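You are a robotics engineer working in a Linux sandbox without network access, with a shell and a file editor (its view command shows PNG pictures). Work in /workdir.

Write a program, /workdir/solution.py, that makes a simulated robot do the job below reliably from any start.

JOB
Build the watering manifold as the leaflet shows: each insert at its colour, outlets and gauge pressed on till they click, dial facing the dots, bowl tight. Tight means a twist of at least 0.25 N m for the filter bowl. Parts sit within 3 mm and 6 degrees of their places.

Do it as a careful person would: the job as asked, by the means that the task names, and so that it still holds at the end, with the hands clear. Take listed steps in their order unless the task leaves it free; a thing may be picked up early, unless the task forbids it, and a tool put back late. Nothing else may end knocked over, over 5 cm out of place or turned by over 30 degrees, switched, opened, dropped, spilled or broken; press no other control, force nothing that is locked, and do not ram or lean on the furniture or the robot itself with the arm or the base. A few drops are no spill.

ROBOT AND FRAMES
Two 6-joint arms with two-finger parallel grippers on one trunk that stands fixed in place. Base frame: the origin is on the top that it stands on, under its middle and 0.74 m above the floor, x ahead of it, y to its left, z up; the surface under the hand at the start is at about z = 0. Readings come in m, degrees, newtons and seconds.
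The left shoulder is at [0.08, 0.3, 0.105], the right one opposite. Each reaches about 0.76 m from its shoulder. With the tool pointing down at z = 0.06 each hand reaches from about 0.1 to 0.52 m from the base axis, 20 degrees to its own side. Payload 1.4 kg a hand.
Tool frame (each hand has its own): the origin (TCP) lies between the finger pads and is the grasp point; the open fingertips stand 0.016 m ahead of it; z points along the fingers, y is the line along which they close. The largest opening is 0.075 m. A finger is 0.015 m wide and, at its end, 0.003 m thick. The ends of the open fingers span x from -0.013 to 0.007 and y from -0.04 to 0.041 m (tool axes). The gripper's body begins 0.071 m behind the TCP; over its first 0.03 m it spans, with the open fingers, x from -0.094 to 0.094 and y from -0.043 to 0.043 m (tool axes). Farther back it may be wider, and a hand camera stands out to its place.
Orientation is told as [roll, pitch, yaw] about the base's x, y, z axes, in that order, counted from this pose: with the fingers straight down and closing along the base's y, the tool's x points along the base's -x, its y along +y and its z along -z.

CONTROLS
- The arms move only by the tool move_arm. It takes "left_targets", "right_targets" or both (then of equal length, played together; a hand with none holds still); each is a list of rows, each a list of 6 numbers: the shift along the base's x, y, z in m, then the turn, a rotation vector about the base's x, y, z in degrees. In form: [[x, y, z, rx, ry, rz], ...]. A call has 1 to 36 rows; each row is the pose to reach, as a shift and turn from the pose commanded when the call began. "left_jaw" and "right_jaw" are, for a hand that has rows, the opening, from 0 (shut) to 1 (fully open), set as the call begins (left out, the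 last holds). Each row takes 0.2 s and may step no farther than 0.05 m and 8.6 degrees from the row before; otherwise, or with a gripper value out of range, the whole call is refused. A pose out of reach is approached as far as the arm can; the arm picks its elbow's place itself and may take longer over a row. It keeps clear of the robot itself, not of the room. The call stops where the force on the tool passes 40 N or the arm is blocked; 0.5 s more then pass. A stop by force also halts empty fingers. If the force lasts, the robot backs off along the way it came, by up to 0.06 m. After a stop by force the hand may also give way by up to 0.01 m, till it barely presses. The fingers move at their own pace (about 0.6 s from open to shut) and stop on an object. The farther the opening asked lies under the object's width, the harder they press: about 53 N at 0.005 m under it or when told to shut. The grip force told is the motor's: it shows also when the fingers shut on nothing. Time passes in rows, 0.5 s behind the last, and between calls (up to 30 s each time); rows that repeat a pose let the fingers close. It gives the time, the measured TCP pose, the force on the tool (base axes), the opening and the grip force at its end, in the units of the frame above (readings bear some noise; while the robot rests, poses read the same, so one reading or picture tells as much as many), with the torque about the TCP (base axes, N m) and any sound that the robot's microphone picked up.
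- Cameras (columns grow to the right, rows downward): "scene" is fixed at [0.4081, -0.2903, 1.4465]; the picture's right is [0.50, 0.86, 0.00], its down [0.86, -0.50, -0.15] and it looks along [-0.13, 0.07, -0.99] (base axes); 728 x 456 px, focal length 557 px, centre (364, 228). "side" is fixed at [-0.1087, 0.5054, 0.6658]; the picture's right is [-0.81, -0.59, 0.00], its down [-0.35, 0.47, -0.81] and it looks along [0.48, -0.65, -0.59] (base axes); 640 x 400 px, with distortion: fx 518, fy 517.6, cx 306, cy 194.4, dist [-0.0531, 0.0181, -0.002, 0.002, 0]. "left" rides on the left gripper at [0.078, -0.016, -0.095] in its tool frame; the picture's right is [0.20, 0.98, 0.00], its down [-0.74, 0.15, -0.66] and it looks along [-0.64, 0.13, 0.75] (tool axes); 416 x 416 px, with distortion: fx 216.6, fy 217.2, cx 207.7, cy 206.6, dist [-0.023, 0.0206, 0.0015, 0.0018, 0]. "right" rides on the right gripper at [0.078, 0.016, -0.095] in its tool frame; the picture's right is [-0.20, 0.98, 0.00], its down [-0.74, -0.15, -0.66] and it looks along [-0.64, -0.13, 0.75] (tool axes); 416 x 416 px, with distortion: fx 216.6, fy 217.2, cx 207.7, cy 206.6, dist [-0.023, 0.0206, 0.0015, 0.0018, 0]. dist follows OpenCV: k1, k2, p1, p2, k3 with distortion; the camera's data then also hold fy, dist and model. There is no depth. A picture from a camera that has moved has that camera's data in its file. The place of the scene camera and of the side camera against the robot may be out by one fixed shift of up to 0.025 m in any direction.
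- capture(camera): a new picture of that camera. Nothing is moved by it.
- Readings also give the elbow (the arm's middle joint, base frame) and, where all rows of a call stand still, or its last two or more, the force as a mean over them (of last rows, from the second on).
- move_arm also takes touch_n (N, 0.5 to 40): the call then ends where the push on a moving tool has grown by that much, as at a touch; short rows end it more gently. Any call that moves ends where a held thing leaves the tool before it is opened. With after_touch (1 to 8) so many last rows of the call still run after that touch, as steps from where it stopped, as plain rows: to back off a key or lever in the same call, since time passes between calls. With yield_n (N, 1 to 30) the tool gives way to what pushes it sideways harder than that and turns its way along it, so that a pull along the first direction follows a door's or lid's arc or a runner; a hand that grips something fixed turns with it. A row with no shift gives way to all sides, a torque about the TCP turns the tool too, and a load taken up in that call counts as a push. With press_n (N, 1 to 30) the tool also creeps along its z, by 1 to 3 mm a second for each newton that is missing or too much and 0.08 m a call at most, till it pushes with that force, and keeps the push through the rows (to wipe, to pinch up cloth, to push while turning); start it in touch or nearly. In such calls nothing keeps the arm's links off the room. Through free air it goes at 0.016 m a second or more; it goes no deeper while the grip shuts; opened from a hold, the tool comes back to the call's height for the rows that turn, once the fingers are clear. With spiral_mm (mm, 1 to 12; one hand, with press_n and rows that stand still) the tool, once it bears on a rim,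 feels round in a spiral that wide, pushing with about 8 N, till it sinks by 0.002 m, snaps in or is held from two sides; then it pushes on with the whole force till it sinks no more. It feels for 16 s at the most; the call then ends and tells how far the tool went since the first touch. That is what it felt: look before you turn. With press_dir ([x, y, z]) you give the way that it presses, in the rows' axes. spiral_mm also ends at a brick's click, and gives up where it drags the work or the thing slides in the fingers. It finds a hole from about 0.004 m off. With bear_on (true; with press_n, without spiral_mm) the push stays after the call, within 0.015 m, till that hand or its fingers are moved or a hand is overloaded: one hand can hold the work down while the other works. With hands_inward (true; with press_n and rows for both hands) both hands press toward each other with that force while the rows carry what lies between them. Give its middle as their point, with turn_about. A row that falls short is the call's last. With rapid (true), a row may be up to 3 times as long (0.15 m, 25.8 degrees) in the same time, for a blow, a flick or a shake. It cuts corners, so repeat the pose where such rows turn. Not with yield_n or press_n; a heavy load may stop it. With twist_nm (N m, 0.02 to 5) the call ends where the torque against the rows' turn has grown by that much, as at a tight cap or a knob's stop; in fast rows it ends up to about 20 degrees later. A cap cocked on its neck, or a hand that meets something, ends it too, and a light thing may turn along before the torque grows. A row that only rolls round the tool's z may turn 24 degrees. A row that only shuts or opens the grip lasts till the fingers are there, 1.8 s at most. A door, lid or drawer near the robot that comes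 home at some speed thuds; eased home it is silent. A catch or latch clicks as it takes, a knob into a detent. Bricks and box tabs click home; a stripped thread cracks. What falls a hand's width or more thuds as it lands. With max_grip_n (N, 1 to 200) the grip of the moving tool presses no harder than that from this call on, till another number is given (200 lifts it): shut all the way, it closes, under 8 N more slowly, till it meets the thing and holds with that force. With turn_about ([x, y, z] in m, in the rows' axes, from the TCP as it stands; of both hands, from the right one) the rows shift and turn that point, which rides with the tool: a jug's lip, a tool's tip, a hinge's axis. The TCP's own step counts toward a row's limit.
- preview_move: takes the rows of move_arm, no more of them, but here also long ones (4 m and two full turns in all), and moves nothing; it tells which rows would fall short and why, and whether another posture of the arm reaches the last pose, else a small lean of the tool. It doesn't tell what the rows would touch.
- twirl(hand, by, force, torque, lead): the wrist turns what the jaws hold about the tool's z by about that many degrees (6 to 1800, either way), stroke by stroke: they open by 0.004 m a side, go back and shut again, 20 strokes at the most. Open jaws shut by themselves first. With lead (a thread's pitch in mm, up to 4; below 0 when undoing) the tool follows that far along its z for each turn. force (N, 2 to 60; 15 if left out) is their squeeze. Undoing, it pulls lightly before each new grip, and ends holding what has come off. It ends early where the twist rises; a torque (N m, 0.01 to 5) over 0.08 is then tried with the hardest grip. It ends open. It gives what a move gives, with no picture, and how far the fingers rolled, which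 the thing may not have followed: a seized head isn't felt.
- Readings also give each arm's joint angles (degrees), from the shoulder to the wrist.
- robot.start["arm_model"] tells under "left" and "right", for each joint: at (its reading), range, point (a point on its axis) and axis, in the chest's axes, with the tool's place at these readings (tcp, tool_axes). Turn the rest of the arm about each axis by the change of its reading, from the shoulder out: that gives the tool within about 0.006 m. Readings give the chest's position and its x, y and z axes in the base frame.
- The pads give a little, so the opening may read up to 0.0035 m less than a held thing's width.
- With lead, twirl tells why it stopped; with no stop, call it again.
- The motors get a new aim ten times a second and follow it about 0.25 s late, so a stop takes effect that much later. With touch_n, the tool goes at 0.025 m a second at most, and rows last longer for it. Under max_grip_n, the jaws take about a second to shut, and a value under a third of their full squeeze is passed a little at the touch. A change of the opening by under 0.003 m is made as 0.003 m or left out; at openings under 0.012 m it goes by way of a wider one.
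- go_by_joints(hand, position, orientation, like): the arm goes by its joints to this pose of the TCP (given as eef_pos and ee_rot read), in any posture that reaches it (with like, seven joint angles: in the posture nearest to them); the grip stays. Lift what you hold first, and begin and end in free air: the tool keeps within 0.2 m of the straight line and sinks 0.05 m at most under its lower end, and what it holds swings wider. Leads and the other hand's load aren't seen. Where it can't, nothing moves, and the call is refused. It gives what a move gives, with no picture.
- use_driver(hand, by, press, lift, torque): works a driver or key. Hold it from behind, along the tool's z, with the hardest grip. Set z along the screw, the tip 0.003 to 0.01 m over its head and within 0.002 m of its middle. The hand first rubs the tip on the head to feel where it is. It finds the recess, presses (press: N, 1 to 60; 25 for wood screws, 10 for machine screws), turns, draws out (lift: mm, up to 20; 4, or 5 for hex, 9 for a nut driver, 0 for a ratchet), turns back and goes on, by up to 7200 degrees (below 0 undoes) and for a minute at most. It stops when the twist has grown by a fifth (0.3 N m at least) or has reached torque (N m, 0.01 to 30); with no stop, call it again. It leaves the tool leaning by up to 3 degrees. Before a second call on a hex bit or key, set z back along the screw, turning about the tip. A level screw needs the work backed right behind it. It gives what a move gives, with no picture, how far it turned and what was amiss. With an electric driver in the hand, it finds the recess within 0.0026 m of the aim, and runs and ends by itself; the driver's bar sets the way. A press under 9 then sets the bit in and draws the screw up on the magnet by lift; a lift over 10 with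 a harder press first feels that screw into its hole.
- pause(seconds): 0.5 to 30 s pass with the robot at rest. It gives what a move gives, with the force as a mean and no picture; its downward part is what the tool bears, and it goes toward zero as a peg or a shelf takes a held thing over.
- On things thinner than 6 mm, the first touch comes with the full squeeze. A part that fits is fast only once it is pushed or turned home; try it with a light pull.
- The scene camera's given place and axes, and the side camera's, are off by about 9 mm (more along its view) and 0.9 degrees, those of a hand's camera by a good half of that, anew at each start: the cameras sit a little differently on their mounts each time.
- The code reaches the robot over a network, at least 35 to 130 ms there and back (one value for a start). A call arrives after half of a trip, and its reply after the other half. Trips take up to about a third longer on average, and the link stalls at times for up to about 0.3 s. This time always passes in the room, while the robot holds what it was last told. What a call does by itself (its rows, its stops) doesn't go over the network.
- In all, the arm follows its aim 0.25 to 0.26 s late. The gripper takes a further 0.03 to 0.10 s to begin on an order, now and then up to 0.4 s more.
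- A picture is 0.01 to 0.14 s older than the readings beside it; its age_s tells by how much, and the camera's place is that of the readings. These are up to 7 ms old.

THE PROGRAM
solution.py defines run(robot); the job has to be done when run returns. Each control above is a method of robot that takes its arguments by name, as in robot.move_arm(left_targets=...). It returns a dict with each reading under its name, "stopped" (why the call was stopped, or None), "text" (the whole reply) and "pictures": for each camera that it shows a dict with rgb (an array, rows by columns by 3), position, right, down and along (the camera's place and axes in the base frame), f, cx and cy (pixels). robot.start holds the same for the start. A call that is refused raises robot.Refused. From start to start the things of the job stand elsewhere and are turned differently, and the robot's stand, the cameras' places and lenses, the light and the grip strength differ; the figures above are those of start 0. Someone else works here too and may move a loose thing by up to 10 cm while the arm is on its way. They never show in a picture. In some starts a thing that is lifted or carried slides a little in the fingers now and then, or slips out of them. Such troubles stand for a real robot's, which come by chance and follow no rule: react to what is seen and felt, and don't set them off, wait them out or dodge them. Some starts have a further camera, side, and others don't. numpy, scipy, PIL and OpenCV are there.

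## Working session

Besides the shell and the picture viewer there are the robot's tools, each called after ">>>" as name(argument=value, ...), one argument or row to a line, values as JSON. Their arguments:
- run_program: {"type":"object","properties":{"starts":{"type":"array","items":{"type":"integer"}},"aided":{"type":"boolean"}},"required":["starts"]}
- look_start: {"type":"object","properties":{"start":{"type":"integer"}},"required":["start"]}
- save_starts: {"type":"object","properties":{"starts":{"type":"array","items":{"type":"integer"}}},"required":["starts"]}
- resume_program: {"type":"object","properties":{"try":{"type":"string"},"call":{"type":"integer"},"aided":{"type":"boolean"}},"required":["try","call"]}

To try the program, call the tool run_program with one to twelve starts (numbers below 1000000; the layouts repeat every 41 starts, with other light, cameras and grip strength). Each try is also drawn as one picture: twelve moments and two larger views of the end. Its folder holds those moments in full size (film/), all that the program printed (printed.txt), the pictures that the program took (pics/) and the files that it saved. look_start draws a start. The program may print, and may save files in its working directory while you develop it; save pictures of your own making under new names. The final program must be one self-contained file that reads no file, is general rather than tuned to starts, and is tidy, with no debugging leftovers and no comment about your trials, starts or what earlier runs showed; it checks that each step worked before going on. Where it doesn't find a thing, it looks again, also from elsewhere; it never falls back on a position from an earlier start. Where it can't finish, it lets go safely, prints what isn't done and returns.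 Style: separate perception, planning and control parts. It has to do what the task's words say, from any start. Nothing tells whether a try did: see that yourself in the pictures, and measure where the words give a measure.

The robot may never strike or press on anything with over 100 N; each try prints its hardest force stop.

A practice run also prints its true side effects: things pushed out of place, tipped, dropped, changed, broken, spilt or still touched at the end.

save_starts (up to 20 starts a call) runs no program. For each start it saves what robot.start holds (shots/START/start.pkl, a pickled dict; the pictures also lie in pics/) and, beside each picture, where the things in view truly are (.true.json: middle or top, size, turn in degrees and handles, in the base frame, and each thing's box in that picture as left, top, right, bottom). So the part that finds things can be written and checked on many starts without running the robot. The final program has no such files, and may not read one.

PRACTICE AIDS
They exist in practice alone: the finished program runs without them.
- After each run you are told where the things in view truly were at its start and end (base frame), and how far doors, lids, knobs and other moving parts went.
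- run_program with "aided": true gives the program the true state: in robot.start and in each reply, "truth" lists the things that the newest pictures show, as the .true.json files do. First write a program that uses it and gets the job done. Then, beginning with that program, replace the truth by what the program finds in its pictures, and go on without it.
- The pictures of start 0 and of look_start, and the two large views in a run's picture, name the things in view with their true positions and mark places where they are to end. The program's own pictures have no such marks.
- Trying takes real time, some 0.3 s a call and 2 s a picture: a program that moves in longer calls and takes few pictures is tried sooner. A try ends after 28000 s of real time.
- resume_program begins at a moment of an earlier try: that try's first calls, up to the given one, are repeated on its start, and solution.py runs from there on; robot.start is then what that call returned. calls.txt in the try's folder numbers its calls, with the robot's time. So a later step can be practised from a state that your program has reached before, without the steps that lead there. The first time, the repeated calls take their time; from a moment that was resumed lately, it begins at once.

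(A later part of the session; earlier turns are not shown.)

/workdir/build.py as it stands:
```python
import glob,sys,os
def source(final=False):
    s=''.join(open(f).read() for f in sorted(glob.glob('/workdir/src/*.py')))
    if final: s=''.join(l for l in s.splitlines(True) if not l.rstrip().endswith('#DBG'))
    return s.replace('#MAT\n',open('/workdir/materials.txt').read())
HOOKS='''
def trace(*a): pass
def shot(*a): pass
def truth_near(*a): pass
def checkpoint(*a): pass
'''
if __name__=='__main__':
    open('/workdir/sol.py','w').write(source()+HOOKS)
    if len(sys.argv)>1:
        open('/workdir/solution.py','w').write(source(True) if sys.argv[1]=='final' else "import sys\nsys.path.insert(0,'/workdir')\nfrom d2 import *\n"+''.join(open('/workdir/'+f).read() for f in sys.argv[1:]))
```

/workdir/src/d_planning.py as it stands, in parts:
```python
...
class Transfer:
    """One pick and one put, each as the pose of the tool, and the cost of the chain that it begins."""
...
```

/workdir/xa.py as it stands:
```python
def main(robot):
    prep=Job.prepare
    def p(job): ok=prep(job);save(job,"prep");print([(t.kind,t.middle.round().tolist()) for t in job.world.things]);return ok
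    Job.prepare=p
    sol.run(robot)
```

```bash
cd /workdir && sed -n 2181,2600p solution.py
```

```text
    def send(self, rows, jaw=None, **options):
        """Plays rows of shifts (mm) and turns, counted from the commanded pose."""
        arguments = {f"{self.side}_targets": (np.array(rows, float) * (0.001, 0.001, 0.001, 1, 1, 1)).tolist()}
        if jaw is not None:
            arguments[f"{self.side}_jaw"] = float(np.clip(jaw / FULL_OPENING, 0, 1))
        lead = self.aim - self.read
        try:
            reply = self.note(self.robot.move_arm(**arguments, **options))
        except self.robot.Refused as refusal:
            raise Setback(f"a move was refused: {refusal}") from refusal
        self.clicks += any(sound in str(reply.get("heard")) for sound in ("snap", "click"))
        if reply["stopped"]:
            self.aim, self.adrift = self.read, True
            raise Setback(f"the {self.side} arm was {reply['stopped']}")
        if any("out of reach" in key for key in reply):
            self.aim, self.adrift = self.read + lead, True
            raise Setback(f"the {self.side} arm fell short")

    def play(self, aims, **options):
        """Commands the joints through the aims."""
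        aims = np.clip(aims, JOINT_LOW - 1, JOINT_HIGH + 1)
        poses = [forward(self.side, aim) for aim in self.paced([self.aim, *aims])]
        while len(poses) > 1:
            self.send([gap(poses[0], pose) for pose in poses[1:CALL_ROWS + 1]], **options)
            poses = poses[CALL_ROWS:]
        self.aim = aims[-1]

    def follow(self, path, **options):
        """Runs the joints through the path, leading each by its play."""
        trend = np.tanh(np.diff([self.joints, *path], axis=0) / 0.15)
        self.play(path + PLAY * trend + self.trim, **options)
        if stretch(path[-1]) > 0.7:
            self.come_to_rest()
        self.trim = np.clip(self.trim + np.clip(0.3 * np.abs(trend[-1]) * (path[-1] - self.joints), -0.2, 0.2), -1, 1)

    def paced(self, aims):
        """The aims, with as many in between as the limits of a row ask for, and more where the arm would sway."""
        paced = [aims[0]]
        for start, end in zip(aims, aims[1:]):
            for count in itertools.count(1):
                steps = np.linspace(start, end, count + 1)
                poses = [forward(self.side, step) for step in steps]
                gaps = np.array([gap(a, b) for a, b in zip(poses, poses[1:])])
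                if length(gaps[:, :3]).max() < ROW_SHIFT and length(gaps[:, 3:]).max() < ROW_TURN:
                    break
            for a, b in zip(steps, steps[1:]):
                paced += list(np.linspace(a, b, int(np.abs(b - a)[1:3].max() * stretch(b) / 1.5) + 2)[1:])
        return paced

    def line(self, goal, step=15.0, **options):
        """Moves the tool straight to the goal."""
        start = self.tool
        way = gap(start, goal)
        count = int(max(length(way[:3]) / step, length(way[3:]) / 6)) + 1
        path = [self.joints_for(nudged(start, way * k / count)) for k in range(1, count + 1)]
        if joint_margin(np.array(path)).min() < -2:
            raise Setback(f"the {self.side} arm doesn't reach that far")
        self.follow(path, **options)

    def settle(self, goal, within=0.7, point=(0, 0, 0), tries=6):
        """Corrects the pose until a point of the tool is within so many mm of its goal."""
        weights = np.array([1, 1, 0.4, 0.7, 0.7, 0.4])
        for _ in range(tries):
            tool = self.tool
            miss = gap(tool, goal, point) * weights
            if length(miss) < within:
                break
            effect = self.effects(point) * weights
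            self.follow([self.joints + np.linalg.solve(effect @ effect.T + 0.2 * np.eye(6), effect @ miss)])

    def grip(self, opening, force=200):
        self.send([np.zeros(6)], opening, max_grip_n=force)

    def bending(self, point):
        """How far each joint gives for each newton that a point of the tool bears straight down."""
        return -self.effects(point)[:, 2] / 1000 / RAD / STIFFNESS / RAD

    def push(self, force, point, roll=None):
        """Bears straight down on a point of the tool, leading each joint by what it gives.

        The last joint is steered back to the roll if one is given, so that the part isn't turned.
        """
        bent = force * self.bending(point)
        aim = self.read + bent + PLAY * np.tanh(bent * RAD * STIFFNESS / 0.1)
        if roll is not None:
            aim[5] += 1.5 * (roll - self.read[5])
        self.play(np.linspace(self.aim, aim, 4)[1:])
        self.trim = np.zeros(6)

    def descend(self, tools):
        """Lowers the tool through the poses, two at a time, till it stays behind them since it bears on something."""
        for k in range(0, len(tools), 2):
            self.follow([self.joints_for(tool) for tool in tools[k:k + 2]])
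            if self.tool[2, 3] - tools[k:k + 2][-1][2, 3] > STALL:
                break

    def relax(self):
        """Stops bearing on what the hand touches."""
        self.play([self.read])
        self.trim = np.zeros(6)

    def come_to_rest(self):
        for _ in range(8):
            before = self.tool
            self.note(self.robot.pause(seconds=0.5))
            if length(gap(before, self.tool)) < 0.5:
                break

    @property
    def is_off_aim(self):
        return self.adrift or length(gap(forward(self.side, self.aim), forward(self.side, self.read))[3:]) > 2

    def find_aim(self):
        """Finds the aim again if it was lost, as at a stop: in free air the arm comes to rest where it is commanded."""
        if self.is_off_aim:
            self.come_to_rest()
        if self.is_off_aim:
            self.aim, self.adrift = self.read, False
        self.trim = np.zeros(6)

    def look(self):
        self.come_to_rest()
        picture = self.robot.capture(camera=self.side)["pictures"][self.side]
        view = View(picture, self.tool @ self.calibration.mount)
        hide_gripper(view, self.tool, self.opening)
        return view


# ======================================================================================
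# The job
# ======================================================================================

GRIP_FORCE = {"screen": 15, "bowl": 30}
CLICKING, LOOSE_FITS = ("outlet", "gauge"), ("ring", "screen")
PUSHES, FIRM_PUSH = (5, 10, 16, 22, 28, 34), 25     # N
MOST_BEND = 17.0                        # of a joint in a push; for more, the part is taken again from above
RETRY_OFFSETS = (0, 1.5, -1.5)          # toward the camera's side, for the tries with one grasp
FEELING_RADII, STEM_RADII, LIGHT_PUSH = (1.5, 2.5, 3.5), (1.5, 3, 4.5, 5.5), 7
THREAD_PITCH, THREAD_TURNS = 3.0, 3.2
BOWL_HOLD, BOWL_OPENING = inverse(shift(z=48) @ DOWN @ shift(5, 0, 0)), 64
# The bowl is run on with a grip that slips before the thread can suffer, then tightened with firmer ones.
# The twists are readings, which hold some 0.1 N m of the wrist's own friction.
RUNNING_GRIP, TIGHTENING_GRIPS, SNUG_TWIST, TIGHT_TWIST = 12, (24, 40), 0.24, 0.55
MISHAPS = (Setback, ValueError, IndexError, cv2.error)      # a picture may leave a fit with nothing to work on


@dataclass
class Load:
    """A part in a hand, with the hold that it had when it was last known for sure."""
    arm: Arm
    kind: str
    grasp: Grasp
    anchor: np.ndarray
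    entries: int = 0        # how often it was lowered into its seat

    @property
    def part(self):
        return Thing(self.kind, self.arm.tool @ self.grasp.hold)

    @property
    def is_gripped(self):
        return -3.5 < self.arm.opening - self.grasp.width < 4


@contextlib.contextmanager
def charging(grasp):
    """Puts a setback down to the grasp, so that another one is preferred from then on."""
    try:
        yield
    except Setback:
        grasp.cost += 3
        raise


class Job:
    def __init__(self, robot):
        self.robot = robot
        self.arms = [Arm(robot, "right"), Arm(robot, "left")]
        self.arms[1].reluctance = 2.5
        self.world = None
        self.load = None
        self.begun = None           # the part that was let go last, while it is known to be there
        self.misled = None          # where the camera was for a part that then wasn't picked up
        self.missed = None          # where a part didn't show when the hand was over it
        self.astray = None          # where a part was last known that has gone to some other place

    # ----- Getting about. -----

    def room(self, arm, without=None):
        return room_for(arm, self.arms, self.world, without)

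    def hand(self, arm):
        """Points of the hand and of what it holds, with wide margins while the arm isn't calibrated."""
        opening = round(arm.opening)
        points, margins = hand_points(arm.side, opening, opening)
        if self.load is not None and self.load.arm is arm:
            held = place(self.load.grasp.hold, SHAPES[self.load.kind].points[::4])
            points, margins = np.vstack([points, held]), np.r_[margins, np.ones(len(held))]
        return points, margins + (30 if len(arm.calibration.sightings) < 4 else 0)

    def nearest_arm(self, point):
        return min(self.arms, key=lambda arm: length(point - ARM_BASE[arm.side]) + 60 * arm.reluctance)

    def travel(self, arm, goal):
        """Takes the arm to a posture, once the other one is out of the way."""
        for other in self.arms:
            if other is not arm and length(other.joints - other.waiting) > 5:
                self.park(other)
        arm.find_aim()
        path = plan_route(arm, self.room(arm), goal, self.hand(arm))
        if path is None:
            raise NoWay("there is no free way")
        arm.follow([path[0], *path[:-1], *path[-2:]])
        if arm.is_off_aim:
            arm.find_aim()
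            arm.follow([goal])

    def lift(self, arm):
        """Raises the hand off the work."""
        hand = self.hand(arm)
        height = min(place(arm.tool, hand[0])[:, 2].min() + 25, 150)
        arm.line(arm.calibration.tool(raised(arm, arm.joints, hand, height)), 7)

    def park(self, arm, swings=None):
        arm.find_aim()
        for swing in swings or ((-55, -20, 20) if arm.side == "right" else (20, 0, -20)):
            path = plan_route(arm, self.room(arm), folded(swing), self.hand(arm))
            if path is not None:
                arm.follow(path)
                arm.waiting = arm.joints
                return
        raise Setback(f"the {arm.side} arm can't be drawn back")

    # ----- Seeing. -----

    def hide_robot(self, view, arms):
        hide_robot(view, {arm.side: arm.joints + arm.calibration.error(arm.joints) for arm in arms}, 20)

    def survey(self):
        """Takes in the scene camera's picture, with the board as its landmark."""
        picture = self.robot.capture(camera="scene")["pictures"]["scene"]
        view = View(picture, told_camera(picture))
        seen = find_board(view).pose
        if self.world is None:
            self.world = World(flat(*seen[:2, 3], heading(seen[:, 0])))
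        view.pose = self.world.board @ inverse(seen) @ view.pose
        self.hide_robot(view, self.arms)
        self.world.survey(view)

    def survey_twice(self):
        """Surveys the bench with the right arm drawn back to either side in turn, since it hides some of it."""
        for swings in ((35, 0, -55), None):
            self.park(self.arms[0], swings)
            self.park(self.arms[1])
            self.survey()

    def calibrate(self, arm):
        """Learns how the arm truly stands, from several views of the board."""
        calibration, leading = arm.calibration, arm is self.arms[0]
        for tour in range(3):
            if len(calibration.sightings) >= 6:
                return
            for posture in calibration_views(arm, self.room(arm), self.world.board, self.hand(arm), tour):
                self.travel(arm, posture)
                view, board = arm.look(), self.world.board
                pivot = view.on_plane([view.centre - (0, 60)], 30)[0]
                doubt = np.interp(len(calibration.sightings), (0, 1, 4), (70, 25, 10))
                fit = sight_board(view, board, self.world.mounted(), pivot, doubt)
                if fit is not None:
                    calibration.add(arm.joints, view, fit, place(inverse(board), pivot))
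                    self.world.move(calibration.solve(board, leading) @ inverse(board))
        if len(calibration.sightings) < 6:
            arm.reluctance += 5
            raise Setback(f"the {arm.side} hand's camera doesn't find the board")

    def look_at(self, arm, point, **options):
        """A close picture of the point, taken by this arm if it can."""
        others = [other for other in self.arms if other is not arm and length(point - ARM_BASE[other.side]) < 600]
        for looking in (arm, *others):
            self.calibrate(looking)
            postures = viewpoints(looking, self.room(looking), point, self.hand(looking), **options)
            for posture in itertools.islice(postures, 0, 17, 8):
                with contextlib.suppress(NoWay):
                    self.travel(looking, posture)
                    view = looking.look()
                    self.hide_robot(view, [other for other in self.arms if other is not looking])
                    return view
        raise NoWay("there is no place to look from")

    def search(self, seat):
        """Looks for the seat's part: in the seat, from above, and then from near by all over the bench."""
        start, self.astray = self.world.board[:3, 3] if self.astray is None else self.astray, None
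        if length((start - seat.pose(self.world.board)[:3, 3])[:2]) < 25 and start[2] > 0:
            with contextlib.suppress(Setback):
                return self.verify(self.nearest_arm(start), seat)
        self.astray = None
        self.survey_twice()
        points = search_points(self.world, start * (1, 1, 0) + 15 * UP)
        while not self.world.loose(seat.kind):
            if not points:
                raise Setback("it isn't seen anywhere")
            point = points.pop(0)
            with contextlib.suppress(Setback):
                view = self.look_at(self.nearest_arm(point), point, distances=(230, 280))
                self.world.observe(view, point, 220)
        return None

    def choose(self, seat):
        """The arm and the loose part with which the seat is easiest to fill."""
        options = []
        for part in self.world.loose(seat.kind):
            transfer = plan_part(part, seat, self.arms, self.world)
            arm, cost = (transfer.arm, transfer.cost) if transfer else (self.nearest_arm(part.middle), 100)
            options.append((cost, arm, part))
        return min(options, key=lambda option: option[0])[1:]

    def sight_part(self, arm, part, **options):
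        """Takes in a close picture of a part and its neighbours. Gives it, and the part as it shows there or None."""
        view, known = self.look_at(arm, part.middle, **options), list(self.world.things)
        self.world.observe(view, part.middle, 170)
        seen = min((thing for thing in self.world.loose(part.kind) if thing not in known),
                   key=lambda thing: length(thing.middle - part.middle), default=None)
        if seen is not None and (part not in self.world.things or length(seen.middle - part.middle) < 40):
            self.world.forget(part)
            return view, seen
        return view, None

    def inspect(self, arm, part):
        """The part as close pictures show it."""
        seen = None
        with contextlib.suppress(NoWay):
            is_upright_bowl = part.kind == "bowl" and not 45 < lean(part.pose) < 135
            view, seen = self.sight_part(arm, part, slant=35 if is_upright_bowl else 15, avoid=self.misled)
            self.misled = view.eye
            if seen is None:
                view, seen = self.sight_part(arm, part, slant=30, avoid=view.eye, distances=(210, 260, 330))
            if seen is not None and seen.kind in COLOURS:
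                seen = self.sight_part(arm, seen, slant=35, avoid=view.eye)[1] or seen
                cross_check(view, seen)
            for _ in range(2):
                if seen is not None and seen.kind == "gauge" and (abs(facing(view, seen.pose)) < 0.45 or seen.share < 0.5):
                    view, again = self.sight_part(arm, seen, slant=45, avoid=view.eye, axis=seen.pose[:3, 1])
                    seen = again or seen
                    if again is None and abs(facing(view, seen.pose)) > 0.4:
                        seen.pose = dial_as_seen(view, seen.pose)
        if seen is None:
            self.world.doubt(part)
            self.astray = part.middle
            raise Setback("it isn't where it was seen")
        return seen

    def check_load(self, seated=False):
        """Measures how the part sits in the hand; gives the rest of the picture.

        In its seat a part is half hidden, so what is measured there isn't built on later. One that
        a miss has tipped far is not measured well enough, and gets no more tries with that grasp.
        """
        load = self.load
        arm, view, part = load.arm, load.arm.look(), load.part
        if not load.is_gripped:
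            raise Setback("it has slipped")
        part.sunk = seated and load.kind == "gauge"
        close = self.world.unblocked(view_of_load(view, arm.tool, arm.opening), part)
        fit = sight_load(close, part.shape, arm.tool, load.anchor, load.entries > 0 and not seated)
        hold = inverse(arm.tool) @ fit.pose
        slide = gap(load.anchor, hold, SHAPES[load.kind].middle)
        if fit.share > 0.35:
            load.grasp.hold = hold
            if length(slide * (1, 1, 1, 0.5, 0.5, 0.5)) > 4 and not seated:
                load.anchor = hold
                if abs(slide[4]) > 8 and 0 < load.entries < len(RETRY_OFFSETS):
                    load.entries = len(RETRY_OFFSETS)
                    raise Setback("it has tipped between the fingers")
        return view.without(load.part.points)

    def sight_seat(self, view, seat, board):
        """The board as a picture near the seat shows it."""
        fit = sight_uprights(view, board) if seat.kind == "gauge" else None
        fit = fit or sight_board(view, board, self.world.mounted(), place(board, (seat.x, 0, 50)), 2.5)
        return fit.pose if fit else board

    def views_of(self, arm, part):
        """Pictures of a part in its seat that are slanted enough to tell its height, as many as are asked for."""
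        view = arm.look()
        sight = view.eye - part.middle
        if part.kind != "gauge" and length(sight) < 200 and unit(sight)[2] < np.cos(22 * RAD):
            yield view
        for _ in range(2):
            view = self.look_at(arm, part.middle, slant=50, avoid=view.eye, axis=self.world.board[:3, 1])
            yield view

    def verify(self, arm, seat, part=None):
        """Measures how a part stands in its seat."""
        self.world.forget(part)
        part, self.begun = Thing(seat.kind, seat.pose(self.world.board), seat.kind in PEGS), None
        self.world.things.append(part)
        try:
            for view in self.views_of(arm, part):
                board = self.sight_seat(view.without(part.points), seat, self.world.board)
                view = self.world.unblocked(view, part)
                fit = sight_seated(view, seat.kind, seat.pose(board))
                if bears_out(view, part, fit):
                    part.pose, self.begun = self.world.board @ inverse(board) @ fit.pose, part
                    if seat.is_filled(self.world.board, part.pose):
                        break
        finally:
            if self.begun is None:
                self.world.forget(part)
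                self.astray = part.middle
        if self.begun is None:
            raise Setback("it isn't seen in its place")

    # ----- Handling. -----

    def sight_pick(self, part, transfer, room, hand):
        """Looks at a part from just over it. Gives the tool's pose for picking it up as it shows there.

        A part that doesn't show, as in the hand's shade, is trusted to be there once it has been found there anew.
        """
        view = self.world.unblocked(transfer.arm.look(), part)
```

```bash
cd /workdir && sed -n 2601,3010p solution.py
```

```text
        fit = sight_placed(view, part)
        if not bears_out(view, part, fit):
            if self.missed is None or length(part.middle - self.missed) > 12:
                self.missed, self.astray = part.middle, part.middle if part.middle[2] > BODY_TOP else None
                raise Setback("it isn't where it was seen")
            if fit.share < 0.4:
                return transfer.pick
        meant, part.pose = fit.pose @ inverse(part.pose) @ transfer.pick, fit.pose
        planned, left = (least_gap(transfer.arm, room, tool, hand) for tool in (transfer.pick, meant))
        if left < min(planned, 0) - 5:
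            self.begun = part
            raise Setback("the hand has no room as the part lies now")
        return meant

    def reach_around(self, part, transfer):
        """Lowers the open fingers around a part, a little aside if they are held up. Gives the pose that was meant."""
        arm, grasp = transfer.arm, transfer.grasp
        room, hand = self.room(arm, part), hand_points(arm.side, grasp.opening, grasp.opening)
        arm.grip(grasp.opening + 20)
        with charging(grasp):
            self.travel(arm, arm.joints_for(backed(transfer.pick, 25)))
        meant = self.sight_pick(part, transfer, room, hand)
        with charging(grasp):
            for least in (0, 2, 3.5):
                goal = roomier(room, hand, transfer.pick, least) @ meant
                arm.line(backed(goal, 16), jaw=grasp.opening)
                arm.settle(backed(goal, 16), 1.2 if length(gap(goal, meant)) < 0.5 else 0.8, (0, 0, 10), 3)
                arm.line(goal, 8)
                arm.settle(goal, 1.0, (0, 0, 10), 3)
                if gap(goal, arm.tool)[2] < 4.5:
                    return meant
            raise Setback("the fingers are held up")

    def pick(self, part, transfer):
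        """Closes the hand on a part."""
        arm, grasp = transfer.arm, transfer.grasp
        self.calibrate(arm)
        meant = self.reach_around(part, transfer)
        hold = between_fingers(inverse(arm.tool) @ meant @ grasp.hold, grasp.hold)
        arm.grip(0, GRIP_FORCE.get(part.kind, 200))
        load = Load(arm, part.kind, Grasp(hold, grasp.width, grasp.opening), hold)
        if not load.is_gripped:
            arm.grip(grasp.opening)
            grasp.cost += 1
            raise Setback("the fingers didn't get hold of it")
        self.world.forget(part)
        self.load, self.misled, self.missed, arm.clicks = load, None, None, 0

    def release(self):
        """Opens the hand and lifts it off the part, which is given back."""
        arm, part = self.load.arm, self.load.part
        arm.grip(self.load.grasp.opening)
        self.load = None
        self.world.things.append(part)
        if abs(arm.tool[2, 1]) > 0.15:
            arm.line(backed(arm.tool, 20), 7)
        self.lift(arm)
        return part

    def carry(self, transfer):
        """Takes the part in the hand to just over where the transfer puts it. Gives its pose there."""
        self.travel(transfer.arm, transfer.arm.joints_for(shift(z=transfer.station.rise) @ transfer.put))
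        return transfer.put @ self.load.grasp.hold

    def set_down(self, pose):
        """Lowers the part to the pose and lets go."""
        self.check_load()
        arm, hold = self.load.arm, self.load.grasp.hold
        tool = pose @ inverse(hold)
        arm.line(shift(z=6) @ tool)
        arm.settle(shift(z=6) @ tool, 1.2, place(hold, SHAPES[self.load.kind].middle), 2)
        arm.descend([shift(z=z) @ tool for z in (3, 0, -2, -4, -6, -8)])
        arm.relax()
        self.begun = self.release()
        self.begun.pose = pose

    def enter(self, seat, spin):
        """Brings the part over its seat by eye and lowers it in. Gives the board as the hand sees it."""
        load, arm, board = self.load, self.load.arm, self.world.board

        def tool_at(height):
            tool = over_seat(seat, board, load.grasp.hold, arm.calibration.mount, spin, height)
            return shift(*RETRY_OFFSETS[load.entries % len(RETRY_OFFSETS)] * np.cross(tool[:3, 1], -UP)) @ tool

        for rise, tries in ((8, 0), (3, 4), (3, 4)):
            board = self.sight_seat(self.check_load(), seat, board)
            goal = tool_at(seat.clear + rise)
            if length(gap(arm.tool, goal)[:3]) > 3:
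                arm.line(goal)
            arm.settle(goal, 0.7, load.grasp.hold[:3, 3], tries)
        load.entries, seat.fast = load.entries + 1, False
        arm.follow([arm.joints_for(tool_at(height)) for height in (seat.clear + 1, seat.clear - 1.5)])
        if seat.kind == "ring":
            arm.settle(tool_at(seat.clear - 2), 0.6, load.grasp.hold[:3, 3], 4)
        else:
            self.feel_in(seat, board, tool_at)
        return board

    def feel_in(self, seat, board, tool_at):
        """Lowers the part into its seat. Where it is held up early, it circles under a light push to find the way.

        A gauge's stem jams in the port's mouth unless it is pushed straight down from where it stands.
        """
        arm, foot, height = self.load.arm, self.load.grasp.hold[:3, 3], seat.clear - 1
        deep, is_gauge, roll = max(seat.caught, seat.entered + 5), seat.kind == "gauge", arm.read[5]
        for tried, radius in enumerate((*(STEM_RADII if is_gauge else FEELING_RADII), None)):
            if not (tried and is_gauge):
                arm.descend([tool_at(z) for z in np.arange(height - 2, seat.home - 6, -2.0)])
            before, height = np.inf, self.foot_height(seat, board)
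            while is_gauge and deep <= height < before - 0.8:
                arm.push(LIGHT_PUSH, foot, roll)
                before, height = height, self.foot_height(seat, board)
            if height < deep or radius is None:
                break
            arm.follow([arm.joints_for(shift(*step) @ tool_at(height - 5)) for step in circle(radius, count=10)])
            height = max(self.foot_height(seat, board), seat.home)

    def turn_in(self, seat, spin):
        """Turns a gauge that stands in its port to the spin. Gives the board as the hand sees it, or None."""
        load, arm, board = self.load, self.load.arm, self.world.board
        hand = hand_points(arm.side, load.grasp.width, load.grasp.width)
        for _ in range(2):
            board = self.sight_seat(self.check_load(seated=True), seat, board)
            angle = wrap(spin - heading((inverse(board) @ load.part.pose)[:, 0]))
            if abs(angle) > 0.7:
                tools = plan_turn(arm, self.room(arm), hand, load.part.pose[:3, 3], angle)
                if tools is None:
                    return None if abs(angle) > 2 else board
                arm.follow(arm.joints_for(np.array(tools)))
        return board

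    def off_seat(self, seat, board):
        """How far the foot of the part in the hand is from home, along the board's axes."""
        return place(inverse(seat.pose(board)), self.load.part.pose[:3, 3])

    def foot_height(self, seat, board):
        return seat.home + self.off_seat(seat, board)[2]

    def press_home(self, seat, board):
        """Pushes harder step by step, till the part is home, has plainly missed, or the wrist can't bear more.

        True if it has clicked; an insert needs a firm push, or one with a grasp that was taken for that.
        """
        arm, foot, force = self.load.arm, self.load.grasp.hold[:3, 3], 0
        roll = arm.read[5] if seat.kind == "gauge" else None
        tightness = 4 if self.load.entries == 1 else 7      # N for a mm; with more, the part counts as having missed
        with contextlib.suppress(Setback):
            for force in np.minimum(PUSHES, MOST_BEND / np.abs(arm.bending(foot)).max()):
                if seat.kind in CLICKING and arm.clicks:
                    break
                arm.push(force, foot, roll)
                height = self.foot_height(seat, board)
                if force > 15 and height > min(seat.clear - force / tightness, seat.entered + 5):
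                    break
                if force > FIRM_PUSH and height < seat.home + 1 and seat.kind not in CLICKING:
                    break
        with contextlib.suppress(Setback):
            arm.push(0, foot)
        return arm.clicks > 0 if seat.kind in CLICKING else force > FIRM_PUSH or self.load.entries == 0

    def pull_off(self, seat):
        """Pulls the part in the hand straight up, harder step by step, till it comes off its seat."""
        arm, foot, start = self.load.arm, self.load.grasp.hold[:3, 3], self.load.part.middle
        for force in PUSHES:
            if self.load.part.middle[2] < start[2] + 15:
                arm.push(-force, foot)
        seat.fast = False

    def screw_down(self, seat, board):
        """Turns the bowl on, stroke by stroke. True once it is tight."""
        arm, height = self.load.arm, seat.entered
        spin = heading((inverse(board) @ arm.tool @ BOWL_HOLD)[:, 0])

        def tool_at(angle, sunk=0.0):
            return seat.pose(board, height - sunk) @ turn(2, angle) @ inverse(BOWL_HOLD)

        def turn_to(angle, gripping=True):
            angles = np.linspace(spin, angle, int(abs(angle - spin) / 7) + 2)[1:]
            sunk = (1 + THREAD_PITCH * (first - angles) / 360) * gripping
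            arm.follow([arm.joints_for(tool_at(*step)) for step in zip(angles, sunk)])
            return angle

        hand = hand_points(arm.side, self.load.grasp.width, BOWL_OPENING)
        first, last = stroke_ends(arm, self.room(arm), hand, tool_at, spin)
        self.load.grasp.opening, turned = BOWL_OPENING, 0.0
        arm.grip(BOWL_OPENING)
        arm.line(tool_at(spin))
        while first - last > 40 and turned < 360 * (THREAD_TURNS + 2):
            arm.grip(BOWL_OPENING)
            spin = turn_to(first, gripping=False)
            arm.settle(tool_at(first), 0.8)
            arm.grip(0, RUNNING_GRIP)
            while spin > last + 20 and (spin == first or arm.twist < SNUG_TWIST):
                spin = turn_to(max(spin - 40, last + 18))
            for force in TIGHTENING_GRIPS if arm.twist >= SNUG_TWIST else ():
                arm.grip(0, force)
                for _ in range(6):
                    spin = turn_to(spin - 1.5)
                    if arm.twist > TIGHT_TWIST:
                        arm.relax()
                        return True
            turned += first - spin
        return False

    def check_entered(self, seat, board):
        """Makes sure that the part in the hand is far enough in its seat to stay there. Gives the board."""
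        board = self.sight_seat(self.check_load(seated=True), seat, board)
        aside = length((self.load.part.middle - seat.pose(board)[:3, 3])[:2])
        if seat.kind == "gauge":
            aside = max(aside, length(self.off_seat(seat, board)[:2]) + 1)
        if aside > 7 or self.foot_height(seat, board) > min(seat.caught, seat.clear - 6):
            raise Setback("it doesn't go in")
        return board

    def fasten(self, seat, board):
        """Makes the part in the hand fast in its seat, lets go of it and looks at it."""
        arm = self.load.arm
        if seat.kind in (*COLOURS, *CLICKING):
            seat.fast |= self.press_home(seat, board)
        else:
            arm.relax()
        if seat.kind != "ring" and not arm.clicks:
            board = self.check_entered(seat, board)
        if seat.kind == "bowl":
            seat.fast = self.screw_down(seat, board)
        self.verify(arm, seat, self.release())

    def leave_in(self, seat, board):
        """Lets go of a part that stands loosely in its seat, in order to take it again in another way."""
        self.load.arm.relax()
        pose = inverse(self.check_entered(seat, board)) @ self.load.part.pose
        part = self.begun = self.release()
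        part.pose, part.sunk = seat.pose(self.world.board, seat.entered - 2) @ turn(2, heading(pose[:, 0])), True

    def end_in(self, seat, board, transfer):
        (self.fasten if transfer.is_last else self.leave_in)(seat, board)

    def tamp(self, seat):
        """Presses a ring that has cocked on the neck down with the fingertips."""
        ring, self.begun = self.begun, None
        arm = self.nearest_arm(ring.middle)
        tools = plan_tamp(arm, self.room(arm, ring), seat, self.world.board, ring)
        if tools is None:
            raise Setback("the hand can't get at it")
        arm.grip(TAMP_OPENING)
        self.travel(arm, arm.joints_for(tools[0]))
        aside = self.sight_seat(arm.look().without(ring.points), seat, self.world.board) @ inverse(self.world.board)
        _, start, end = aside @ np.array(tools)
        arm.line(start)
        arm.settle(start, 0.8, (0, 0, FINGER_TIP), 4)
        for tool in np.linspace(start, shift(z=-4) @ end, 4)[1:]:
            arm.line(tool, 3)
        self.lift(arm)
        self.verify(arm, seat, ring)

    def rake(self, part):
        """Draws a part nearer that lies too far off to be gripped."""
        for arm in sorted(self.arms, key=lambda arm: length(part.middle - ARM_BASE[arm.side])):
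            is_far = length(part.middle - ARM_BASE[arm.side]) > 540
            tools = plan_rake(arm, self.room(arm, part), part) if is_far else None
            if tools is not None:
                self.calibrate(arm)
                arm.grip(0, 10)
                self.travel(arm, arm.joints_for(tools[0]))
                arm.settle(tools[0], 2, (0, 0, FINGER_TIP), 3)
                arm.line(tools[1], 5)
                arm.line(tools[2], 3)
                return self.lift(arm)
        raise Setback("the hand can't get at it")

    def lay_aside(self):
        """Puts the part in the hand on the bench in any way that it can. It may topple there."""
        transfer = plan_put_down(self.load.part, self.arms, self.world, (self.load.arm, self.load.grasp))
        if transfer is None:
            raise Setback("there is no place for it")
        self.set_down(self.carry(transfer))
        self.begun = None

    def deliver(self, seat):
        """Takes the part in the hand to its seat, or to where it can be taken again in a better way."""
        load = self.load
        self.lift(load.arm)
        self.check_load()
        held, regrasp = (load.arm, load.grasp), load.entries >= len(RETRY_OFFSETS)
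        transfer = plan_part(load.part, seat, self.arms, self.world, held, regrasp)
        if transfer is None:
            return self.lay_aside()
        pose = self.carry(transfer)
        if transfer.station.seat is None:
            self.set_down(pose)
        else:
            self.end_in(seat, self.enter(seat, transfer.spin(self.world.board)), transfer)

    def fetch(self, seat):
        """Picks up a part for the seat. One that stands in the seat already is made fast instead."""
        known = self.begun is not None and self.begun.kind == seat.kind
        part = self.begun if known else self.inspect(*self.choose(seat))
        if seat.has_cocked(self.world.board, part):
            self.begun = part
            return self.tamp(seat)
        transfer, self.begun = plan_part(part, seat, self.arms, self.world), None
        if transfer is None:
            return self.rake(part)
        self.pick(part, transfer)
        if seat.kind == "gauge" and seat.fast:
            self.pull_off(seat)     # once it has clicked, it doesn't turn
        elif seat.holds(self.world.board, part.pose) and transfer.station.seat is seat:
            board = self.turn_in(seat, transfer.spin(self.world.board)) if seat.kind == "gauge" else self.world.board
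            if board is not None:
                self.end_in(seat, board, transfer)

    def advance(self, seat):
        """Takes one step toward filling the seat. True once it is filled."""
        if self.load is not None:
            self.deliver(seat)
        elif self.astray is not None or not self.world.loose(seat.kind):
            self.search(seat)
        else:
            self.fetch(seat)
        part = self.begun
        is_fast = seat.fast or seat.kind in LOOSE_FITS
        if part is None or part.kind != seat.kind or not is_fast or not seat.is_filled(self.world.board, part.pose):
            return False
        part.pose, part.mounted, self.begun = seat.pose(self.world.board), True, None
        return True

    def recover(self):
        """Gets the hands clear after a setback, and finds out whether the part is still held."""
        for arm in self.arms:
            if length(arm.joints - arm.waiting) > 5:
                with contextlib.suppress(Setback):
                    arm.follow([raised(arm, arm.joints, self.hand(arm), min(arm.tool[2, 3] + 15, 150))])
        if self.load is not None and self.load.arm.opening < 2:
            self.load, self.astray = None, self.load.part.middle

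    def put_away(self):
        """Puts down a part that is still in a hand."""
        for _ in range(3):
            if self.load is not None:
                try:
                    self.lay_aside()
                except MISHAPS:
                    self.recover()

    def start_afresh(self):
        """Drops what is believed about the loose parts, some of which may be wrong, and surveys them again."""
        for arm in self.arms:
            self.park(arm)
        self.begun = self.misled = self.missed = None
        self.world.forget_bench()
        self.survey_twice()

    # ----- The whole job. -----

    def fill(self, seat):
        """True once the seat is filled."""
        setbacks = []
        for _ in range(30):
            try:
                if self.advance(seat):
                    return True
            except MISHAPS as setback:
                print(f"{seat.name}: {setback}")
                self.recover()
                setbacks.append(str(setback))
                if len(setbacks) > 3 and len(set(setbacks[-4:])) == 1 and self.load is None or len(setbacks) > 10:
                    break
        self.put_away()
        with contextlib.suppress(*MISHAPS):
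            self.start_afresh()
        return False

    def prepare(self):
        """Finds the board, calibrates the right arm on it and surveys the bench. True if that has worked."""
        for _ in range(3):
            try:
                self.survey()
                self.park(self.arms[1])
                self.calibrate(self.arms[0])
                self.survey_twice()
                return True
            except MISHAPS as setback:
                print(f"getting ready: {setback}")
        return False

    def build(self, steps):
        """Fills the seats step by step, and strikes each off. Within a step, one that fails gets another turn."""
        for seats in steps:
            for seat in seats * 2:
                if seat in seats and self.load is None and self.fill(seat):
                    seats.remove(seat)
            if seats:
                return

    def withdraw(self):
        self.put_away()
        for arm in self.arms:
            with contextlib.suppress(Setback):
                self.park(arm)


def run(robot):
    job, steps = Job(robot), leaflet_steps()
    if job.prepare():
        job.build(steps)
    if job.world is not None:
        job.withdraw()
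    left = [seat.name for seats in steps for seat in seats]
    print("Not done: " + ", ".join(left) if left else "The manifold is built.")
```

```bash
cd /workdir && grep -n -A4 "transfer = Transfer(" src/d_planning.py
```

```text
523:            transfer = Transfer(arms[a], grasps[g], checked[links[0]], checked[links[1]], stations[links[1][0]],
524-                                len(links) == 2, to_go[0])
525-            transfer.chain = [(arms[holds[h][0]].side[0], round(grasps[holds[h][1]].tilt), round(lean(stations[n].poses[0]))) for n, h in links[1::2]]  #DBG
526-            return transfer
527-        for link in set(unchecked):
```

```bash
cd /workdir && grep -n "\.chain" src/*.py x0.py xa.py xlib.py | head; cat > /tmp/e.py <<'EOF'
import re
p='/workdir/src/d_planning.py'
s=open(p).read()
a=s.index("            transfer = Transfer(arms[a]")
b=s.index("        for link in set(unchecked):")
s=s[:a]+"""            return Transfer(arms[a], grasps[g], checked[links[0]], checked[links[1]], stations[links[1][0]],
                            len(links) == 2, to_go[0])
"""+s[b:]
open(p,'w').write(s)
EOF
./py /tmp/e.py; python3 build.py final; diff solution.py final_044.py; python3 lint.py solution.py | grep -v "unused local"; python3 -c "import ast;ast.parse(open('solution.py').read())"; cp solution.py final_044.py; md5sum solution.py
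```

```text
src/d_planning.py:525:            transfer.chain = [(arms[holds[h][0]].side[0], round(grasps[holds[h][1]].tilt), round(lean(stations[n].poses[0]))) for n, h in links[1::2]]  #DBG
src/f_job.py:606:        trace("deliver", transfer.cost, transfer.chain)  #DBG
src/f_job.py:623:        trace("fetch", part.middle, lean(part.pose), transfer.cost, transfer.chain, transfer.grasp.hold[:3, 3], transfer.grasp.opening)  #DBG
2012,2013c2012,2014
<             return Transfer(arms[a], grasps[g], checked[links[0]], checked[links[1]], stations[links[1][0]],
<                             len(links) == 2, to_go[0])
---
>             transfer = Transfer(arms[a], grasps[g], checked[links[0]], checked[links[1]], stations[links[1][0]],
>                                 len(links) == 2, to_go[0])
>             return transfer
unused globals ['TILTS', 'insert_shape', 'run', 'SHALLOW']
stored never read set()
long lines []
d2a80ac4a53084017e9a8715a03e628e  solution.py
```

```bash
cd /workdir && sed -i 's/ transfer.cost, transfer.chain/ transfer.cost/' src/f_job.py && python3 build.py final && md5sum solution.py final_044.py
```

```text
d2a80ac4a53084017e9a8715a03e628e  solution.py
d2a80ac4a53084017e9a8715a03e628e  final_044.py
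```

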